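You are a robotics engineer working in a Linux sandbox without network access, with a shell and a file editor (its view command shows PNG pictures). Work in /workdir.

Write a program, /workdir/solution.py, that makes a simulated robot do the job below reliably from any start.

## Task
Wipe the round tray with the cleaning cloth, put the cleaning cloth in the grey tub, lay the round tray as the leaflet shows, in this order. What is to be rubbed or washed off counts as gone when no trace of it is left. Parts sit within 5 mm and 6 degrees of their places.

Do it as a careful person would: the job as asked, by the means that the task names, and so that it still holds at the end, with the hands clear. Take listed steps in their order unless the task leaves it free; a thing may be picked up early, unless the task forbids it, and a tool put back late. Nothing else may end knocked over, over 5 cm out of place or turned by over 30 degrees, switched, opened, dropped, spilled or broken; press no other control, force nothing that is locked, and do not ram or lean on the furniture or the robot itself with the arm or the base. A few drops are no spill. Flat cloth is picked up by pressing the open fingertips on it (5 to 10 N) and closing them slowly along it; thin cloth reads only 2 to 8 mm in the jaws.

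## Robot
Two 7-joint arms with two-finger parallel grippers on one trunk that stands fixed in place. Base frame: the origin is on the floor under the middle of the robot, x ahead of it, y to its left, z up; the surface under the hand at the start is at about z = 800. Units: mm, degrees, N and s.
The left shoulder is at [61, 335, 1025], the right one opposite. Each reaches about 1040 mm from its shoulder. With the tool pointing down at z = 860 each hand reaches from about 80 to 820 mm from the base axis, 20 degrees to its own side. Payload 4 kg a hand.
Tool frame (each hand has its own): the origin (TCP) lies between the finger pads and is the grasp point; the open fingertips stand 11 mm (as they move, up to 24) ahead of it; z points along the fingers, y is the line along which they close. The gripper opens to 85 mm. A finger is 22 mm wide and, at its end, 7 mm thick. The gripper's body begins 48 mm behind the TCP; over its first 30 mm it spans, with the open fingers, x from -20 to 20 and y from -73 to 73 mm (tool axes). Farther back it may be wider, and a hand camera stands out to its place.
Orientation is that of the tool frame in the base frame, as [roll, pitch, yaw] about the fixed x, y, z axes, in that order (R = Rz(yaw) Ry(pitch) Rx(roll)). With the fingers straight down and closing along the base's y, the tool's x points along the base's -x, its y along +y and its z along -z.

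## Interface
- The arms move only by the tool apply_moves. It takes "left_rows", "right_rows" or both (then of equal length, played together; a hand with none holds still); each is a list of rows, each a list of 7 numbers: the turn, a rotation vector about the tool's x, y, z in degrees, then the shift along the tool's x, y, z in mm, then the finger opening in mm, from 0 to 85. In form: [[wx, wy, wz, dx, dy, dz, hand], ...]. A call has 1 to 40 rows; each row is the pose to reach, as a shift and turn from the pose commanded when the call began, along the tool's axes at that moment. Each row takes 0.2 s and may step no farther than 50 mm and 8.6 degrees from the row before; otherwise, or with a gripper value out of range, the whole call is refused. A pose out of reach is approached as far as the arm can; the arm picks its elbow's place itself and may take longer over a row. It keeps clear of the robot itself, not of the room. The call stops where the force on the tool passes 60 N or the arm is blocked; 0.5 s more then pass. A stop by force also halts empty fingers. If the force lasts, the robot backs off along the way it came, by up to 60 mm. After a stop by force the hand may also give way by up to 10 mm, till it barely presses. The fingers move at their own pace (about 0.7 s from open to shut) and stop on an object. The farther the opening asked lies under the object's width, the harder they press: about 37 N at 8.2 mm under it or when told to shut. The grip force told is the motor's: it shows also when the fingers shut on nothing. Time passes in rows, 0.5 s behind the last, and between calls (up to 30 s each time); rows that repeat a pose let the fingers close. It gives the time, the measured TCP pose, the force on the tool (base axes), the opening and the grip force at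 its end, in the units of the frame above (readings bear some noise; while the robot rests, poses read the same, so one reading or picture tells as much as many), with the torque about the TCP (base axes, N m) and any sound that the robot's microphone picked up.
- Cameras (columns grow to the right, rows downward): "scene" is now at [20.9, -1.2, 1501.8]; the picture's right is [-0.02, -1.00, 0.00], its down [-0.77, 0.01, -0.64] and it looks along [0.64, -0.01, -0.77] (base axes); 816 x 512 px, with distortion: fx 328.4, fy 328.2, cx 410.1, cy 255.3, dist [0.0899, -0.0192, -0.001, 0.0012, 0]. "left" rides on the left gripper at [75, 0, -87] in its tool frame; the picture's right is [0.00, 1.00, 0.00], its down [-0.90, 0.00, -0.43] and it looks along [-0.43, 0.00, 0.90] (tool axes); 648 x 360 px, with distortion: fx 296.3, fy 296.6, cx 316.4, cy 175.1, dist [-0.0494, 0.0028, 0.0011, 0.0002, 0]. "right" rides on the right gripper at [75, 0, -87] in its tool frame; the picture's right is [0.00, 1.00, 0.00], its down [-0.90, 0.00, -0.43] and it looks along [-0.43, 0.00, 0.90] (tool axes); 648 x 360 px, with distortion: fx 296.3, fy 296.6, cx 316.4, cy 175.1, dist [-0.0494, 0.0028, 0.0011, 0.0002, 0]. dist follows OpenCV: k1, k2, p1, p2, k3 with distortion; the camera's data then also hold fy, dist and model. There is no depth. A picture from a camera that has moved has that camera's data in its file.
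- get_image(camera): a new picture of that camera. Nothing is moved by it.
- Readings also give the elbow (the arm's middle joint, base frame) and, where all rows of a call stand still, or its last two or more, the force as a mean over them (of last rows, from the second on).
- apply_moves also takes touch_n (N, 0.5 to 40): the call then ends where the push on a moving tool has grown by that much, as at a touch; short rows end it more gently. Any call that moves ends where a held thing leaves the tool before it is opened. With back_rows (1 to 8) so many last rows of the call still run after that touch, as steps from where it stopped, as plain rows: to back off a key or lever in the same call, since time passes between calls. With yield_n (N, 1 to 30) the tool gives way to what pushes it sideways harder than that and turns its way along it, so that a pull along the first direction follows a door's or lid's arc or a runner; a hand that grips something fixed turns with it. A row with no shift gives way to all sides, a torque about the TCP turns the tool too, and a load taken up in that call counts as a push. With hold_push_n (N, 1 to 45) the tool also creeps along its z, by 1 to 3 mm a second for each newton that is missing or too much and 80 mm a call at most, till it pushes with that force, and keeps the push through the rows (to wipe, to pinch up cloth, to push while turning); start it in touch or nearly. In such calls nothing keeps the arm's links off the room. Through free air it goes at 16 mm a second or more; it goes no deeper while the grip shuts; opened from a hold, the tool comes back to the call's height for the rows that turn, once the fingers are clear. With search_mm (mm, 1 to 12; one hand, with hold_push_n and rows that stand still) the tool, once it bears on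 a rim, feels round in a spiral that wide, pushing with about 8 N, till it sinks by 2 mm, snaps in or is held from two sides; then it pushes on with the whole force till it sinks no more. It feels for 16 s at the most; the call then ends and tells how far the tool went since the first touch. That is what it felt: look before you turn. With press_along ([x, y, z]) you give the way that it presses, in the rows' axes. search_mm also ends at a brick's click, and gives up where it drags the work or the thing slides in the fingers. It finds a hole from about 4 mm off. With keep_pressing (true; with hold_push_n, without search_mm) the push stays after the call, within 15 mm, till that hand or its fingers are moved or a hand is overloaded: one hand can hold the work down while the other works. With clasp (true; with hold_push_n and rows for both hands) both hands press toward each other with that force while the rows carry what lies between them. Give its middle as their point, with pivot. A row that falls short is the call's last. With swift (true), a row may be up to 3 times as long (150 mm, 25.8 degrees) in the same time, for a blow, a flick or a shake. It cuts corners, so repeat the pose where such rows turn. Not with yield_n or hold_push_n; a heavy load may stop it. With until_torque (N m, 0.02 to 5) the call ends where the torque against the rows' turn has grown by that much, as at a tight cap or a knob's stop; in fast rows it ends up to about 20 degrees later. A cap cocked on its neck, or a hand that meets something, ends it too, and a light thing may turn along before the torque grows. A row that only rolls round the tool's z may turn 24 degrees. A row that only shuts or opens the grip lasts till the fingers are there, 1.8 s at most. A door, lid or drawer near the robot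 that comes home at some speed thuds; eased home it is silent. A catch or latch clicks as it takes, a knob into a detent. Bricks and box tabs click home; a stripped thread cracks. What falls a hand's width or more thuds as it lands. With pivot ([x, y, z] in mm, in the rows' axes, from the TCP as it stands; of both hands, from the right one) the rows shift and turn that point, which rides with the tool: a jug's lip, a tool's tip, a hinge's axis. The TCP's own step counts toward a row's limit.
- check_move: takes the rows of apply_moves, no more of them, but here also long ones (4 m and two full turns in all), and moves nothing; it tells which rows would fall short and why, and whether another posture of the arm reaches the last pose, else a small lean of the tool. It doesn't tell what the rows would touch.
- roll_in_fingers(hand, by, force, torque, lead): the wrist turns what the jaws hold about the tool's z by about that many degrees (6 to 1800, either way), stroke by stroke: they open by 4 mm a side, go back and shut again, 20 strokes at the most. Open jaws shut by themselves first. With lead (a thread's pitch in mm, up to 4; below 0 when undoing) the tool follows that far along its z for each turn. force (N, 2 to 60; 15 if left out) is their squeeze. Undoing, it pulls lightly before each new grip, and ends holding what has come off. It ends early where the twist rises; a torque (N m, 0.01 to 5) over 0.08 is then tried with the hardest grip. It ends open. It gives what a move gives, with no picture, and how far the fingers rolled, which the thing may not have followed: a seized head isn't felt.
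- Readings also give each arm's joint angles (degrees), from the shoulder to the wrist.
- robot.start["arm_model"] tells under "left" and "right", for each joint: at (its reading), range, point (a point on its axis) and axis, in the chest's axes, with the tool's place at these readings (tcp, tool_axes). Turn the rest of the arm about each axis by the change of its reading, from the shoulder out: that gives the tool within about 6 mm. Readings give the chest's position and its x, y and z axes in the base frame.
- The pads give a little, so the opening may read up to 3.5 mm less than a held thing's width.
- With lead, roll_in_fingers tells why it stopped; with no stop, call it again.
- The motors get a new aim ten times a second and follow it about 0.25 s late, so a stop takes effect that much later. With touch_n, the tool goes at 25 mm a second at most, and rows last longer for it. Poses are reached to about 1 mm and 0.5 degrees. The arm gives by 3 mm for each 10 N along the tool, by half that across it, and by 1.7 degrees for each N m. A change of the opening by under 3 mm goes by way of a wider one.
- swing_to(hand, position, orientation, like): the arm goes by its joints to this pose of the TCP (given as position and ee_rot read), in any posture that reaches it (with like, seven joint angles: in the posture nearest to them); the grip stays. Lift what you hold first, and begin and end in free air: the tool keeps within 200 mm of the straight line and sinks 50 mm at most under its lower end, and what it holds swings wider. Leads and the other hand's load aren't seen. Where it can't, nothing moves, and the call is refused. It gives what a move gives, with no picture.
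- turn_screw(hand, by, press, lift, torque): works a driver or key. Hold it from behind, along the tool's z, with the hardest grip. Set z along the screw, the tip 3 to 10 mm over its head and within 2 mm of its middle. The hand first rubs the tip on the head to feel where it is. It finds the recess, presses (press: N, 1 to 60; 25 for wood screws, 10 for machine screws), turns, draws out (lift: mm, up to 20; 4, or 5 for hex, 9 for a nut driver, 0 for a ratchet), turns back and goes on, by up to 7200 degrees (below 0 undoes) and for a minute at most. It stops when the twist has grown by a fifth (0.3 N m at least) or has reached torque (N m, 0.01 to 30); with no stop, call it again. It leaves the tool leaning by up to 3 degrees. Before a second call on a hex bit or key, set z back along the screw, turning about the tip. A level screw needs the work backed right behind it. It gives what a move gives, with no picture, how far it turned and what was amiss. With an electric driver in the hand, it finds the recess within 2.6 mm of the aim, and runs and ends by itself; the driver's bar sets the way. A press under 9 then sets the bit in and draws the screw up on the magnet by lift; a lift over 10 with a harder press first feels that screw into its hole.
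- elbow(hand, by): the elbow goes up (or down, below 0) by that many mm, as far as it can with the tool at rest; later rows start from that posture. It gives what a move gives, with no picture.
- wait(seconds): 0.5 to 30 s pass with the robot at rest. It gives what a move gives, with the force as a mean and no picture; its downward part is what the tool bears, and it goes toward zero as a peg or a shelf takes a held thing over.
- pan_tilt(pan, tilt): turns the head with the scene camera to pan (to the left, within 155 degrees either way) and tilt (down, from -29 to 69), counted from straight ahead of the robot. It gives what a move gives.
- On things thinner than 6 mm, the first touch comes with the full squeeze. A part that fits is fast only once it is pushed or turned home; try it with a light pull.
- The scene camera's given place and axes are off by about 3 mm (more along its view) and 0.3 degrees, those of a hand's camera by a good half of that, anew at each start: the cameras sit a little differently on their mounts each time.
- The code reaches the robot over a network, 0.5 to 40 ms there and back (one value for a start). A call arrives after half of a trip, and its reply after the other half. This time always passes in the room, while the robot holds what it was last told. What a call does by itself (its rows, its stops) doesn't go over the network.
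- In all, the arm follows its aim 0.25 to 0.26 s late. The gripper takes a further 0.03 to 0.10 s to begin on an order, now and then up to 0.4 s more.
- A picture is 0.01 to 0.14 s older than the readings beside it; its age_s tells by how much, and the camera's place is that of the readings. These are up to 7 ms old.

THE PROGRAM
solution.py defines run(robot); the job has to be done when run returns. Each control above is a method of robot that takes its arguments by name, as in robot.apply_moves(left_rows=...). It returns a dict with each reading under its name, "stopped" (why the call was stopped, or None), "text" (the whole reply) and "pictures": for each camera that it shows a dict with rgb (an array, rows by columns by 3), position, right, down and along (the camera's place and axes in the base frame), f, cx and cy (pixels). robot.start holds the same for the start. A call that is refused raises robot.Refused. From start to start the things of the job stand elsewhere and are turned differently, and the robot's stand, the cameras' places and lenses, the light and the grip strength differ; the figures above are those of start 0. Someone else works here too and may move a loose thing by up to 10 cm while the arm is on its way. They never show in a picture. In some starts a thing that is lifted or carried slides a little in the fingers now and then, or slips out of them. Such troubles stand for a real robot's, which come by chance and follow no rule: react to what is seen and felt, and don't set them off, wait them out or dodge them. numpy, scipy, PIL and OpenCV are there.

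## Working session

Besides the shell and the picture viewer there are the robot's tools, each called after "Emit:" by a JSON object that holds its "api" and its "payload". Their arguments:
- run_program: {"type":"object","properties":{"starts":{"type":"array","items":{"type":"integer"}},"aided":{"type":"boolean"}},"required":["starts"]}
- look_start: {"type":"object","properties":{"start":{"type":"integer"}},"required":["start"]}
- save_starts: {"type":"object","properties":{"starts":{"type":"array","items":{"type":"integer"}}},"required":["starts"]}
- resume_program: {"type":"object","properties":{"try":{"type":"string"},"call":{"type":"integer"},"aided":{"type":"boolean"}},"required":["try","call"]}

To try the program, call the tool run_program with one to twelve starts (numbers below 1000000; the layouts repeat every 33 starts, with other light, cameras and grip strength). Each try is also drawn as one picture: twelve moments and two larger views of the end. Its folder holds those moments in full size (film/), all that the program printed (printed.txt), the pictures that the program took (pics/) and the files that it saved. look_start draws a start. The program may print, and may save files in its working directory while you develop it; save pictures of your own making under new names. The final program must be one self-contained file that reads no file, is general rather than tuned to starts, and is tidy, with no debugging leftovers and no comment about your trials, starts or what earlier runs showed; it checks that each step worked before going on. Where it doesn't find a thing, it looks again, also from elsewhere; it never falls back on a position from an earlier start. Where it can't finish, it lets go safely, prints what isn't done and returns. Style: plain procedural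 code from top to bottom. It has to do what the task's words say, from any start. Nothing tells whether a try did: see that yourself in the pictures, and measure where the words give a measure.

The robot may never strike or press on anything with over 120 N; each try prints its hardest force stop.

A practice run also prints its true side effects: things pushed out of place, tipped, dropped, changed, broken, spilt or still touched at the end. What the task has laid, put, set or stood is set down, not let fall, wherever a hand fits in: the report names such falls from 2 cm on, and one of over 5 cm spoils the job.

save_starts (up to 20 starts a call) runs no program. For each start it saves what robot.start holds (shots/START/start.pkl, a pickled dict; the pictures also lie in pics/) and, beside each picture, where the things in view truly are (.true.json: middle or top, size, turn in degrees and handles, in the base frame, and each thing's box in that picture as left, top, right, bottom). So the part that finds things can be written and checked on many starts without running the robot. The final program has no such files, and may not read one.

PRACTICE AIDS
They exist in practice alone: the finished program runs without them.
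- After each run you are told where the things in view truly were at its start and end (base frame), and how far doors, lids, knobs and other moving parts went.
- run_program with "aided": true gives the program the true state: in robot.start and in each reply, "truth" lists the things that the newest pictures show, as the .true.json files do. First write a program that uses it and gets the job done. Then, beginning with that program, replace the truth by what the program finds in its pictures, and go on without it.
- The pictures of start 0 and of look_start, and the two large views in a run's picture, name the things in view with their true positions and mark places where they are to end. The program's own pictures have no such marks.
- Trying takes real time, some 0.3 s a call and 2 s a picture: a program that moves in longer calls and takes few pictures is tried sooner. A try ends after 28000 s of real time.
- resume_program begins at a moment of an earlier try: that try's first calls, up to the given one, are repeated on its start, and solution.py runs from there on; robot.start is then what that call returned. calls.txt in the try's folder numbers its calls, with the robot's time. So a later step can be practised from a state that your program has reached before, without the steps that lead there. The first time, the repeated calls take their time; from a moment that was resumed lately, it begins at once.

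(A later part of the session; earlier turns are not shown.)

Emit:
{"api": "run_program", "payload": {"starts": [298,300,303,304,305,307,309,310,311,317,323,329], "aided": true}}

```text
start 298: the program ran to its end; ended at 483 s after 266 calls; force stops 0; side effects: none; picture: runs/018_start298/film.png
truly, at the start (base frame, mm): cleaning cloth middle [686.0, -95.0, 818.0]; round tray middle [692.0, -95.0, 815.0], turned -90.0 degrees; cloth tub top [359.0, -157.0, 804.0], turned -91.0 degrees; coaster middle [335.0, 117.0, 810.0], turned -89.0 degrees; tooth beaker middle [439.0, 189.0, 848.0], turned 175.0 degrees; coaster middle [397.0, 28.0, 810.0], turned 135.0 degrees; tooth beaker middle [525.0, 103.0, 844.0], turned 82.0 degrees; oblong soap dish middle [332.0, 292.0, 810.0], turned -89.0 degrees; wrapped soap middle [343.0, 208.0, 815.0], turned -1.0 degrees; cotton pad jar middle [448.0, 299.0, 834.0], turned -4.0 degrees; jar lid middle [437.0, 411.0, 815.0], turned 82.0 degrees; grey tub middle [359.0, -157.0, 827.0], turned -91.0 degrees; steel service tray middle [380.0, 163.0, 807.0], turned -89.0 degrees
truly, at the end (base frame, mm): cleaning cloth middle [363.0, -159.0, 817.0]; round tray middle [692.0, -95.0, 815.0], turned -90.0 degrees; cloth tub top [359.0, -157.0, 804.0], turned -91.0 degrees; coaster middle [742.0, -139.0, 811.0], turned -137.0 degrees; tooth beaker middle [741.0, -140.0, 854.0], turned 151.0 degrees; coaster middle [743.0, -48.0, 811.0], turned 112.0 degrees; tooth beaker middle [743.0, -48.0, 854.0], turned 94.0 degrees; oblong soap dish middle [643.0, -54.0, 811.0], turned -90.0 degrees; wrapped soap middle [641.0, -54.0, 821.0], turned -90.0 degrees; cotton pad jar middle [642.0, -151.0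, 835.0], turned -52.0 degrees; jar lid middle [643.0, -151.0, 873.0], turned 20.0 degrees; grey tub middle [359.0, -157.0, 827.0], turned -91.0 degrees
truly, parts that move: amenity box lid turns from 0 (shut) to 100 (open) degrees: -0 at the start, -0 to -0 on the way, -0 at the end; towel ring turns from 0 (shut) to 100 (open) degrees: 0 at the start, 0 to 0 on the way, 0 at the end; basin stopper slides from 0 (shut) to 13 (open) mm: 13 at the start, 13 to 13 on the way, 13 at the end; right cupboard door turns from 0 (shut) to 100 (open) degrees: 0 at the start, 0 to 0 on the way, 0 at the end; top drawer slides from 0 (shut) to 380 (open) mm: 0 at the start, 0 to 0 on the way, 0 at the end

start 300: the program ran to its end; ended at 561 s after 295 calls; force stops 0; side effects: none; picture: runs/018_start300/film.png
truly, at the start (base frame, mm): cleaning cloth middle [686.0, -246.0, 818.0]; round tray middle [692.0, -245.0, 815.0], turned -90.0 degrees; cloth tub top [376.0, -310.0, 804.0], turned -99.0 degrees; coaster middle [339.0, -20.0, 810.0], turned -90.0 degrees; tooth beaker middle [431.0, -20.0, 848.0], turned -90.0 degrees; coaster middle [339.0, -110.0, 810.0], turned -90.0 degrees; tooth beaker middle [431.0, -110.0, 848.0], turned -90.0 degrees; oblong soap dish middle [339.0, 155.0, 810.0], turned -90.0 degrees; wrapped soap middle [339.0, 63.0, 815.0], turned -90.0 degrees; cotton pad jar middle [514.0, 53.0, 830.0], turned 1.0 degrees; jar lid middle [442.0, 117.0, 819.0], turned 85.0 degrees; grey tub middle [376.0, -310.0, 827.0], turned -99.0 degrees; steel service tray middle [385.0, 25.0, 807.0], turned -90.0 degrees
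truly, at the end (base frame, mm): cleaning cloth middle [377.0, -312.0, 817.0]; round tray middle [692.0, -245.0, 815.0], turned -90.0 degrees; cloth tub top [376.0, -310.0, 804.0], turned -99.0 degrees; coaster middle [741.0, -291.0, 811.0], turned -150.0 degrees; tooth beaker middle [742.0, -292.0, 854.0], turned -150.0 degrees; coaster middle [742.0, -199.0, 811.0], turned -78.0 degrees; tooth beaker middle [744.0, -199.0, 854.0], turned -126.0 degrees; oblong soap dish middle [643.0, -204.0, 811.0], turned -90.0 degrees; wrapped soap middle [643.0, -204.0, 821.0], turned -90.0 degrees; cotton pad jar middle [641.0, -300.0, 835.0], turned 1.0 degrees; jar lid middle [642.0, -300.0, 873.0], turned 86.0 degrees; grey tub middle [376.0, -310.0, 827.0], turned -99.0 degrees; squeegee middle [603.0, 668.0, 812.0], turned 90.0 degrees
truly, parts that move: amenity box lid turns from 0 (shut) to 100 (open) degrees: -0 at the start, -0 to -0 on the way, -0 at the end; towel ring turns from 0 (shut) to 100 (open) degrees: 0 at the start, 0 to 0 on the way, 0 at the end; basin stopper slides from 0 (shut) to 13 (open) mm: 13 at the start, 13 to 13 on the way, 13 at the end; right cupboard door turns from 0 (shut) to 100 (open) degrees: 0 at the start, 0 to 0 on the way, 0 at the end

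start 303: the program ran to its end; ended at 531 s after 289 calls; force stops 0; side effects: none; picture: runs/018_start303/film.png
truly, at the start (base frame, mm): cleaning cloth middle [736.0, -195.0, 818.0]; round tray middle [742.0, -195.0, 815.0], turned -90.0 degrees; cloth tub top [490.0, -277.0, 804.0], turned -91.0 degrees; coaster middle [389.0, 30.0, 810.0], turned -90.0 degrees; tooth beaker middle [481.0, 30.0, 848.0], turned -90.0 degrees; coaster middle [371.0, -50.0, 810.0], turned 89.0 degrees; tooth beaker middle [496.0, -55.0, 848.0], turned 41.0 degrees; oblong soap dish middle [423.0, 207.0, 810.0], turned -14.0 degrees; wrapped soap middle [389.0, 113.0, 815.0], turned -90.0 degrees; cotton pad jar middle [527.0, 406.0, 830.0], turned -12.0 degrees; jar lid middle [564.0, 172.0, 815.0], turned -148.0 degrees; steel service tray middle [435.0, 75.0, 807.0], turned -90.0 degrees; grey tub middle [490.0, -277.0, 827.0], turned -91.0 degrees; towel ring middle [260.0, -250.0, 670.0], turned to 0.0 degrees (shut 0.0, open 100.0)
truly, at the end (base frame, mm): cleaning cloth middle [492.0, -279.0, 817.0]; round tray middle [742.0, -195.0, 815.0], turned -90.0 degrees; cloth tub top [490.0, -277.0, 804.0], turned -91.0 degrees; coaster middle [791.0, -148.0, 811.0], turned -90.0 degrees; tooth beaker middle [792.0, -240.0, 854.0], turned -162.0 degrees; coaster middle [792.0, -240.0, 811.0], turned 65.0 degrees; tooth beaker middle [792.0, -149.0, 854.0], turned 53.0 degrees; oblong soap dish middle [692.0, -154.0, 811.0], turned 90.0 degrees; wrapped soap middle [691.0, -153.0, 821.0], turned -90.0 degrees; cotton pad jar middle [693.0, -250.0, 835.0], turned -110.0 degrees; jar lid middle [692.0, -250.0, 873.0], turned -148.0 degrees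; grey tub middle [490.0, -277.0, 827.0], turned -91.0 degrees; squeegee middle [653.0, 718.0, 812.0], turned 90.0 degrees
truly, parts that move: towel ring turns from 0 (shut) to 100 (open) degrees: 0 at the start, 0 to 0 on the way, 0 at the end; amenity box lid turns from 0 (shut) to 100 (open) degrees: -0 at the start, -0 to -0 on the way, -0 at the end; right cupboard door turns from 0 (shut) to 100 (open) degrees: 0 at the start, 0 to 0 on the way, 0 at the end; basin stopper slides from 0 (shut) to 13 (open) mm: 13 at the start, 13 to 13 on the way, 13 at the end; top drawer slides from 0 (shut) to 380 (open) mm: 0 at the start, 0 to 0 on the way, 0 at the end

start 304: the program ran to its end; ended at 500 s after 276 calls; force stops 0; side effects: none; picture: runs/018_start304/film.png
truly, at the start (base frame, mm): cleaning cloth middle [686.0, -145.0, 818.0]; round tray middle [692.0, -145.0, 815.0], turned -90.0 degrees; cloth tub top [392.0, -197.0, 804.0], turned -96.0 degrees; coaster middle [331.0, 76.0, 810.0], turned -118.0 degrees; tooth beaker middle [510.0, 167.0, 844.0], turned -61.0 degrees; coaster middle [432.0, -13.0, 810.0], turned 85.0 degrees; tooth beaker middle [327.0, 170.0, 848.0], turned -97.0 degrees; oblong soap dish middle [339.0, 255.0, 810.0], turned -90.0 degrees; wrapped soap middle [419.0, 163.0, 815.0], turned -91.0 degrees; cotton pad jar middle [431.0, 255.0, 834.0], turned -90.0 degrees; jar lid middle [518.0, 275.0, 815.0], turned 90.0 degrees; grey tub middle [392.0, -197.0, 827.0], turned -96.0 degrees; steel service tray middle [385.0, 125.0, 807.0], turned -90.0 degrees
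truly, at the end (base frame, mm): cleaning cloth middle [392.0, -198.0, 817.0]; round tray middle [692.0, -145.0, 815.0], turned -90.0 degrees; cloth tub top [392.0, -197.0, 804.0], turned -96.0 degrees; coaster middle [744.0, -98.0, 811.0], turned 146.0 degrees; tooth beaker middle [744.0, -99.0, 854.0], turned -54.0 degrees; coaster middle [743.0, -190.0, 811.0], turned 37.0 degrees; tooth beaker middle [743.0, -190.0, 854.0], turned -145.0 degrees; oblong soap dish middle [642.0, -104.0, 811.0], turned -90.0 degrees; wrapped soap middle [643.0, -105.0, 821.0], turned -89.0 degrees; cotton pad jar middle [643.0, -199.0, 835.0], turned -121.0 degrees; jar lid middle [643.0, -200.0, 873.0], turned 90.0 degrees; grey tub middle [392.0, -197.0, 827.0], turned -96.0 degrees; squeegee middle [603.0, 768.0, 812.0], turned 90.0 degrees
truly, parts that move: amenity box lid turns from 0 (shut) to 100 (open) degrees: -0 at the start, -0 to -0 on the way, -0 at the end; towel ring turns from 0 (shut) to 100 (open) degrees: 0 at the start, 0 to 0 on the way, 0 at the end; right cupboard door turns from 0 (shut) to 100 (open) degrees: 0 at the start, 0 to 0 on the way, 0 at the end; basin stopper slides from 0 (shut) to 13 (open) mm: 13 at the start, 13 to 13 on the way, 13 at the end

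start 305: the program ran to its end; ended at 611 s after 329 calls; force stops 0; side effects: none; picture: runs/018_start305/film.png
truly, at the start (base frame, mm): cleaning cloth middle [686.0, -146.0, 818.0]; round tray middle [692.0, -145.0, 815.0], turned -90.0 degrees; cloth tub top [428.0, -201.0, 804.0], turned -85.0 degrees; coaster middle [333.0, 115.0, 810.0], turned -32.0 degrees; tooth beaker middle [394.0, 335.0, 844.0], turned -137.0 degrees; coaster middle [339.0, -10.0, 810.0], turned -90.0 degrees; tooth beaker middle [431.0, -10.0, 848.0], turned -90.0 degrees; oblong soap dish middle [527.0, 288.0, 806.0], turned -112.0 degrees; wrapped soap middle [355.0, 207.0, 815.0], turned 0.0 degrees; cotton pad jar middle [526.0, 164.0, 830.0], turned -71.0 degrees; jar lid middle [431.0, 165.0, 819.0], turned -90.0 degrees; steel service tray middle [385.0, 125.0, 807.0], turned -90.0 degrees; grey tub middle [428.0, -201.0, 827.0], turned -85.0 degrees
truly, at the end (base frame, mm): cleaning cloth middle [432.0, -203.0, 817.0]; round tray middle [692.0, -145.0, 815.0], turned -90.0 degrees; cloth tub top [428.0, -201.0, 804.0], turned -85.0 degrees; coaster middle [743.0, -99.0, 811.0], turned 10.0 degrees; tooth beaker middle [742.0, -99.0, 854.0], turned 178.0 degrees; coaster middle [741.0, -190.0, 811.0], turned -159.0 degrees; tooth beaker middle [742.0, -190.0, 854.0], turned -115.0 degrees; oblong soap dish middle [641.0, -104.0, 811.0], turned -90.0 degrees; wrapped soap middle [643.0, -106.0, 821.0], turned -90.0 degrees; cotton pad jar middle [642.0, -200.0, 835.0], turned -59.0 degrees; jar lid middle [641.0, -198.0, 873.0], turned -125.0 degrees; grey tub middle [428.0, -201.0, 827.0], turned -85.0 degrees; squeegee middle [603.0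, 768.0, 812.0], turned 90.0 degrees
truly, parts that move: amenity box lid turns from 0 (shut) to 100 (open) degrees: -0 at the start, -0 to -0 on the way, -0 at the end; towel ring turns from 0 (shut) to 100 (open) degrees: 0 at the start, 0 to 0 on the way, 0 at the end; basin stopper slides from 0 (shut) to 13 (open) mm: 13 at the start, 13 to 13 on the way, 13 at the end; right cupboard door turns from 0 (shut) to 100 (open) degrees: 0 at the start, 0 to 0 on the way, 0 at the end

start 307: the program ran to its end; ended at 539 s after 275 calls; force stops 0; side effects: none; picture: runs/018_start307/film.png
truly, at the start (base frame, mm): cleaning cloth middle [686.0, -196.0, 818.0]; round tray middle [692.0, -195.0, 815.0], turned -90.0 degrees; cloth tub top [389.0, -260.0, 804.0], turned -99.0 degrees; coaster middle [475.0, 395.0, 806.0], turned 54.0 degrees; tooth beaker middle [522.0, 17.0, 844.0], turned -97.0 degrees; coaster middle [527.0, 184.0, 806.0], turned -121.0 degrees; tooth beaker middle [428.0, -6.0, 848.0], turned -95.0 degrees; oblong soap dish middle [334.0, 188.0, 810.0], turned -90.0 degrees; wrapped soap middle [319.0, 75.0, 815.0], turned 135.0 degrees; cotton pad jar middle [417.0, 160.0, 834.0], turned -58.0 degrees; jar lid middle [329.0, -12.0, 819.0], turned -92.0 degrees; grey tub middle [389.0, -260.0, 827.0], turned -99.0 degrees; steel service tray middle [380.0, 58.0, 807.0], turned -90.0 degrees
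truly, at the end (base frame, mm): cleaning cloth middle [392.0, -263.0, 817.0]; round tray middle [692.0, -195.0, 815.0], turned -90.0 degrees; cloth tub top [389.0, -260.0, 804.0], turned -99.0 degrees; coaster middle [742.0, -239.0, 811.0], turned 6.0 degrees; tooth beaker middle [742.0, -148.0, 854.0], turned -74.0 degrees; coaster middle [742.0, -149.0, 811.0], turned -62.0 degrees; tooth beaker middle [744.0, -240.0, 854.0], turned -119.0 degrees; oblong soap dish middle [643.0, -155.0, 811.0], turned -90.0 degrees; wrapped soap middle [645.0, -156.0, 821.0], turned -90.0 degrees; cotton pad jar middle [643.0, -249.0, 835.0], turned -69.0 degrees; jar lid middle [642.0, -249.0, 873.0], turned -116.0 degrees; grey tub middle [389.0, -260.0, 827.0], turned -99.0 degrees; squeegee middle [603.0, 718.0, 812.0], turned 90.0 degrees
truly, parts that move: amenity box lid turns from 0 (shut) to 100 (open) degrees: -0 at the start, -0 to -0 on the way, -0 at the end; towel ring turns from 0 (shut) to 100 (open) degrees: 0 at the start, 0 to 0 on the way, 0 at the end; top drawer slides from 0 (shut) to 380 (open) mm: 0 at the start, 0 to 0 on the way, 0 at the end; basin stopper slides from 0 (shut) to 13 (open) mm: 13 at the start, 13 to 13 on the way, 13 at the end

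start 309: the program ran to its end; ended at 555 s after 303 calls; force stops 0; side effects: none; picture: runs/018_start309/film.png
truly, at the start (base frame, mm): cleaning cloth middle [686.0, -146.0, 818.0]; round tray middle [692.0, -145.0, 815.0], turned -90.0 degrees; cloth tub top [398.0, -212.0, 804.0], turned -93.0 degrees; coaster middle [339.0, 80.0, 810.0], turned -90.0 degrees; tooth beaker middle [431.0, 80.0, 848.0], turned -90.0 degrees; coaster middle [450.0, -3.0, 810.0], turned 1.0 degrees; tooth beaker middle [524.0, 93.0, 844.0], turned 129.0 degrees; oblong soap dish middle [337.0, 194.0, 810.0], turned 60.0 degrees; wrapped soap middle [503.0, 425.0, 811.0], turned 52.0 degrees; cotton pad jar middle [431.0, 255.0, 834.0], turned -90.0 degrees; jar lid middle [431.0, 165.0, 819.0], turned -90.0 degrees; grey tub middle [398.0, -212.0, 827.0], turned -93.0 degrees; steel service tray middle [385.0, 125.0, 807.0], turned -90.0 degrees; leaflet middle [932.0, -160.0, 967.0], turned -90.0 degrees
truly, at the end (base frame, mm): cleaning cloth middle [399.0, -215.0, 817.0]; round tray middle [692.0, -145.0, 815.0], turned -90.0 degrees; cloth tub top [398.0, -212.0, 804.0], turned -93.0 degrees; coaster middle [743.0, -98.0, 811.0], turned -114.0 degrees; tooth beaker middle [743.0, -189.0, 854.0], turned -126.0 degrees; coaster middle [741.0, -190.0, 811.0], turned -61.0 degrees; tooth beaker middle [744.0, -98.0, 854.0], turned 129.0 degrees; oblong soap dish middle [642.0, -105.0, 811.0], turned 90.0 degrees; wrapped soap middle [642.0, -105.0, 821.0], turned -90.0 degrees; cotton pad jar middle [643.0, -198.0, 835.0], turned -126.0 degrees; jar lid middle [642.0, -198.0, 873.0], turned -138.0 degrees; grey tub middle [398.0, -212.0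, 827.0], turned -93.0 degrees; squeegee middle [603.0, 768.0, 812.0], turned 90.0 degrees
truly, parts that move: amenity box lid turns from 0 (shut) to 100 (open) degrees: -0 at the start, -0 to -0 on the way, -0 at the end; towel ring turns from 0 (shut) to 100 (open) degrees: 0 at the start, 0 to 0 on the way, 0 at the end; basin stopper slides from 0 (shut) to 13 (open) mm: 13 at the start, 13 to 13 on the way, 13 at the end; top drawer slides from 0 (shut) to 380 (open) mm: 0 at the start, 0 to 0 on the way, 0 at the end

start 310: the program ran to its end; ended at 468 s after 249 calls; force stops 0; side effects: none; picture: runs/018_start310/film.png
truly, at the start (base frame, mm): cleaning cloth middle [736.0, -196.0, 818.0]; round tray middle [742.0, -195.0, 815.0], turned -90.0 degrees; cloth tub top [416.0, -252.0, 804.0], turned -89.0 degrees; coaster middle [389.0, 30.0, 810.0], turned -90.0 degrees; tooth beaker middle [481.0, 30.0, 848.0], turned -90.0 degrees; coaster middle [389.0, -60.0, 810.0], turned -90.0 degrees; tooth beaker middle [504.0, -67.0, 848.0], turned 117.0 degrees; oblong soap dish middle [454.0, 205.0, 810.0], turned -77.0 degrees; wrapped soap middle [369.0, 185.0, 815.0], turned 179.0 degrees; cotton pad jar middle [579.0, 176.0, 830.0], turned 131.0 degrees; jar lid middle [481.0, 115.0, 819.0], turned -90.0 degrees; steel service tray middle [435.0, 75.0, 807.0], turned -90.0 degrees; grey tub middle [416.0, -252.0, 827.0], turned -89.0 degrees; towel ring middle [260.0, -250.0, 670.0], turned to 0.0 degrees (shut 0.0, open 100.0)
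truly, at the end (base frame, mm): cleaning cloth middle [417.0, -254.0, 817.0]; round tray middle [742.0, -195.0, 815.0], turned -90.0 degrees; cloth tub top [416.0, -252.0, 804.0], turned -89.0 degrees; coaster middle [791.0, -149.0, 811.0], turned -60.0 degrees; tooth beaker middle [792.0, -238.0, 854.0], turned -149.0 degrees; coaster middle [792.0, -239.0, 811.0], turned -54.0 degrees; tooth beaker middle [792.0, -148.0, 854.0], turned 128.0 degrees; oblong soap dish middle [693.0, -155.0, 811.0], turned -90.0 degrees; wrapped soap middle [692.0, -155.0, 821.0], turned -90.0 degrees; cotton pad jar middle [692.0, -249.0, 835.0], turned 134.0 degrees; jar lid middle [692.0, -249.0, 873.0], turned -126.0 degrees; grey tub middle [416.0, -252.0, 827.0], turned -89.0 degrees; squeegee middle [653.0, 718.0, 812.0], turned 90.0 degrees
truly, parts that move: towel ring turns from 0 (shut) to 100 (open) degrees: 0 at the start, 0 to 0 on the way, 0 at the end; amenity box lid turns from 0 (shut) to 100 (open) degrees: -0 at the start, -0 to -0 on the way, -0 at the end; basin stopper slides from 0 (shut) to 13 (open) mm: 13 at the start, 13 to 13 on the way, 13 at the end; right cupboard door turns from 0 (shut) to 100 (open) degrees: 0 at the start, 0 to 0 on the way, 0 at the end

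start 311: the program ran to its end; ended at 1101 s after 570 calls; force stops 0; side effects: none; picture: runs/018_start311/film.png
truly, at the start (base frame, mm): cleaning cloth middle [686.0, -96.0, 818.0]; round tray middle [692.0, -95.0, 815.0], turned -90.0 degrees; cloth tub top [370.0, -171.0, 804.0], turned -84.0 degrees; coaster middle [339.0, 130.0, 810.0], turned -90.0 degrees; tooth beaker middle [431.0, 130.0, 848.0], turned -90.0 degrees; coaster middle [320.0, 45.0, 810.0], turned -159.0 degrees; tooth beaker middle [431.0, 40.0, 848.0], turned -90.0 degrees; oblong soap dish middle [454.0, 464.0, 806.0], turned 128.0 degrees; wrapped soap middle [363.0, 272.0, 815.0], turned 105.0 degrees; cotton pad jar middle [431.0, 305.0, 834.0], turned -90.0 degrees; jar lid middle [515.0, 240.0, 815.0], turned -100.0 degrees; grey tub middle [370.0, -171.0, 827.0], turned -84.0 degrees; steel service tray middle [385.0, 175.0, 807.0], turned -90.0 degrees
truly, at the end (base frame, mm): cleaning cloth middle [371.0, -174.0, 817.0]; round tray middle [692.0, -95.0, 815.0], turned -90.0 degrees; cloth tub top [367.0, -171.0, 804.0], turned -83.0 degrees; coaster middle [743.0, -139.0, 811.0], turned -138.0 degrees; tooth beaker middle [743.0, -47.0, 854.0], turned -72.0 degrees; coaster middle [741.0, -47.0, 811.0], turned -87.0 degrees; tooth beaker middle [742.0, -139.0, 854.0], turned -139.0 degrees; oblong soap dish middle [643.0, -53.0, 811.0], turned 90.0 degrees; wrapped soap middle [643.0, -54.0, 821.0], turned -89.0 degrees; cotton pad jar middle [642.0, -148.0, 835.0], turned -112.0 degrees; jar lid middle [641.0, -148.0, 873.0], turned -94.0 degrees; grey tub middle [367.0, -171.0, 827.0], turned -83.0 degrees; squeegee middle [603.0, 818.0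, 812.0], turned 90.0 degrees
truly, parts that move: amenity box lid turns from 0 (shut) to 100 (open) degrees: -0 at the start, -0 to -0 on the way, -0 at the end; towel ring turns from 0 (shut) to 100 (open) degrees: 0 at the start, 0 to 0 on the way, 0 at the end; basin stopper slides from 0 (shut) to 13 (open) mm: 13 at the start, 13 to 13 on the way, 13 at the end; right cupboard door turns from 0 (shut) to 100 (open) degrees: 0 at the start, 0 to 0 on the way, 0 at the end; top drawer slides from 0 (shut) to 380 (open) mm: 0 at the start, 0 to 0 on the way, 0 at the end

start 317: the program ran to its end; ended at 476 s after 257 calls; force stops 0; side effects: none; picture: runs/018_start317/film.png
truly, at the start (base frame, mm): cleaning cloth middle [686.0, -146.0, 818.0]; round tray middle [692.0, -145.0, 815.0], turned -90.0 degrees; cloth tub top [409.0, -191.0, 804.0], turned -88.0 degrees; coaster middle [437.0, 77.0, 810.0], turned -169.0 degrees; tooth beaker middle [518.0, 70.0, 844.0], turned 90.0 degrees; coaster middle [321.0, 25.0, 810.0], turned 132.0 degrees; tooth beaker middle [447.0, -9.0, 848.0], turned 81.0 degrees; oblong soap dish middle [339.0, 255.0, 810.0], turned -90.0 degrees; wrapped soap middle [343.0, 132.0, 815.0], turned 45.0 degrees; cotton pad jar middle [514.0, 181.0, 830.0], turned -36.0 degrees; jar lid middle [412.0, 273.0, 819.0], turned 75.0 degrees; grey tub middle [409.0, -191.0, 827.0], turned -88.0 degrees; steel service tray middle [385.0, 125.0, 807.0], turned -90.0 degrees
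truly, at the end (base frame, mm): cleaning cloth middle [414.0, -194.0, 817.0]; round tray middle [692.0, -145.0, 815.0], turned -90.0 degrees; cloth tub top [409.0, -191.0, 804.0], turned -88.0 degrees; coaster middle [743.0, -98.0, 811.0], turned -85.0 degrees; tooth beaker middle [744.0, -96.0, 854.0], turned 99.0 degrees; coaster middle [742.0, -190.0, 811.0], turned 108.0 degrees; tooth beaker middle [741.0, -190.0, 854.0], turned 42.0 degrees; oblong soap dish middle [642.0, -104.0, 811.0], turned -90.0 degrees; wrapped soap middle [643.0, -104.0, 821.0], turned -90.0 degrees; cotton pad jar middle [641.0, -199.0, 835.0], turned -72.0 degrees; jar lid middle [641.0, -199.0, 873.0], turned 2.0 degrees; grey tub middle [409.0, -191.0, 827.0], turned -88.0 degrees; squeegee middle [603.0, 768.0, 812.0], turned 90.0 degrees
truly, parts that move: amenity box lid turns from 0 (shut) to 100 (open) degrees: -0 at the start, -0 to -0 on the way, -0 at the end; towel ring turns from 0 (shut) to 100 (open) degrees: 0 at the start, 0 to 0 on the way, 0 at the end; basin stopper slides from 0 (shut) to 13 (open) mm: 13 at the start, 13 to 13 on the way, 13 at the end; right cupboard door turns from 0 (shut) to 100 (open) degrees: 0 at the start, 0 to 0 on the way, 0 at the end

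start 323: the program ran to its end; ended at 480 s after 252 calls; force stops 0; side effects: none; picture: runs/018_start323/film.png
truly, at the start (base frame, mm): cleaning cloth middle [686.0, -146.0, 818.0]; round tray middle [692.0, -145.0, 815.0], turned -90.0 degrees; cloth tub top [420.0, -209.0, 804.0], turned -83.0 degrees; coaster middle [518.0, 280.0, 806.0], turned -171.0 degrees; tooth beaker middle [334.0, 95.0, 848.0], turned 103.0 degrees; coaster middle [339.0, -10.0, 810.0], turned -90.0 degrees; tooth beaker middle [431.0, -10.0, 848.0], turned -90.0 degrees; oblong soap dish middle [339.0, 255.0, 810.0], turned -90.0 degrees; wrapped soap middle [411.0, 184.0, 815.0], turned -85.0 degrees; cotton pad jar middle [431.0, 255.0, 834.0], turned -90.0 degrees; jar lid middle [524.0, 56.0, 815.0], turned 109.0 degrees; grey tub middle [420.0, -209.0, 827.0], turned -83.0 degrees; steel service tray middle [385.0, 125.0, 807.0], turned -90.0 degrees
truly, at the end (base frame, mm): cleaning cloth middle [425.0, -210.0, 817.0]; round tray middle [692.0, -145.0, 815.0], turned -90.0 degrees; cloth tub top [420.0, -209.0, 804.0], turned -83.0 degrees; coaster middle [743.0, -99.0, 811.0], turned -123.0 degrees; tooth beaker middle [742.0, -190.0, 854.0], turned 55.0 degrees; coaster middle [742.0, -191.0, 811.0], turned -162.0 degrees; tooth beaker middle [744.0, -98.0, 854.0], turned -78.0 degrees; oblong soap dish middle [640.0, -105.0, 811.0], turned -90.0 degrees; wrapped soap middle [640.0, -105.0, 821.0], turned -91.0 degrees; cotton pad jar middle [640.0, -200.0, 835.0], turned -126.0 degrees; jar lid middle [640.0, -199.0, 873.0], turned 119.0 degrees; grey tub middle [420.0, -209.0, 827.0], turned -83.0 degrees; squeegee middle [603.0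, 768.0, 812.0], turned 90.0 degrees
truly, parts that move: amenity box lid turns from 0 (shut) to 100 (open) degrees: -0 at the start, -0 to -0 on the way, -0 at the end; towel ring turns from 0 (shut) to 100 (open) degrees: 0 at the start, 0 to 0 on the way, 0 at the end; basin stopper slides from 0 (shut) to 13 (open) mm: 13 at the start, 13 to 13 on the way, 13 at the end

start 329: the program ran to its end; ended at 538 s after 274 calls; force stops 0; side effects: none; picture: runs/018_start329/film.png
truly, at the start (base frame, mm): cleaning cloth middle [686.0, -96.0, 818.0]; round tray middle [692.0, -95.0, 815.0], turned -90.0 degrees; cloth tub top [374.0, -147.0, 804.0], turned -82.0 degrees; coaster middle [339.0, 130.0, 810.0], turned -90.0 degrees; tooth beaker middle [522.0, 221.0, 844.0], turned -117.0 degrees; coaster middle [321.0, 31.0, 810.0], turned 164.0 degrees; tooth beaker middle [431.0, 40.0, 848.0], turned -90.0 degrees; oblong soap dish middle [339.0, 305.0, 810.0], turned -90.0 degrees; wrapped soap middle [527.0, 125.0, 811.0], turned -142.0 degrees; cotton pad jar middle [450.0, 398.0, 830.0], turned -159.0 degrees; jar lid middle [436.0, 187.0, 819.0], turned -79.0 degrees; grey tub middle [374.0, -147.0, 827.0], turned -82.0 degrees; steel service tray middle [385.0, 175.0, 807.0], turned -90.0 degrees
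truly, at the end (base frame, mm): cleaning cloth middle [376.0, -149.0, 817.0]; round tray middle [692.0, -95.0, 815.0], turned -90.0 degrees; cloth tub top [374.0, -147.0, 804.0], turned -82.0 degrees; coaster middle [742.0, -48.0, 811.0], turned -25.0 degrees; tooth beaker middle [742.0, -48.0, 854.0], turned -105.0 degrees; coaster middle [742.0, -141.0, 811.0], turned 112.0 degrees; tooth beaker middle [743.0, -141.0, 854.0], turned -126.0 degrees; oblong soap dish middle [643.0, -54.0, 811.0], turned -90.0 degrees; wrapped soap middle [643.0, -53.0, 821.0], turned -91.0 degrees; cotton pad jar middle [642.0, -149.0, 835.0], turned 141.0 degrees; jar lid middle [642.0, -148.0, 873.0], turned -79.0 degrees; grey tub middle [374.0, -147.0, 827.0], turned -82.0 degrees
truly, parts that move: amenity box lid turns from 0 (shut) to 100 (open) degrees: -0 at the start, -0 to -0 on the way, -0 at the end; towel ring turns from 0 (shut) to 100 (open) degrees: 0 at the start, 0 to 0 on the way, 0 at the end; top drawer slides from 0 (shut) to 380 (open) mm: 0 at the start, 0 to 0 on the way, 0 at the end; basin stopper slides from 0 (shut) to 13 (open) mm: 13 at the start, 13 to 13 on the way, 13 at the end; right cupboard door turns from 0 (shut) to 100 (open) degrees: 0 at the start, 0 to 0 on the way, 0 at the end
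```

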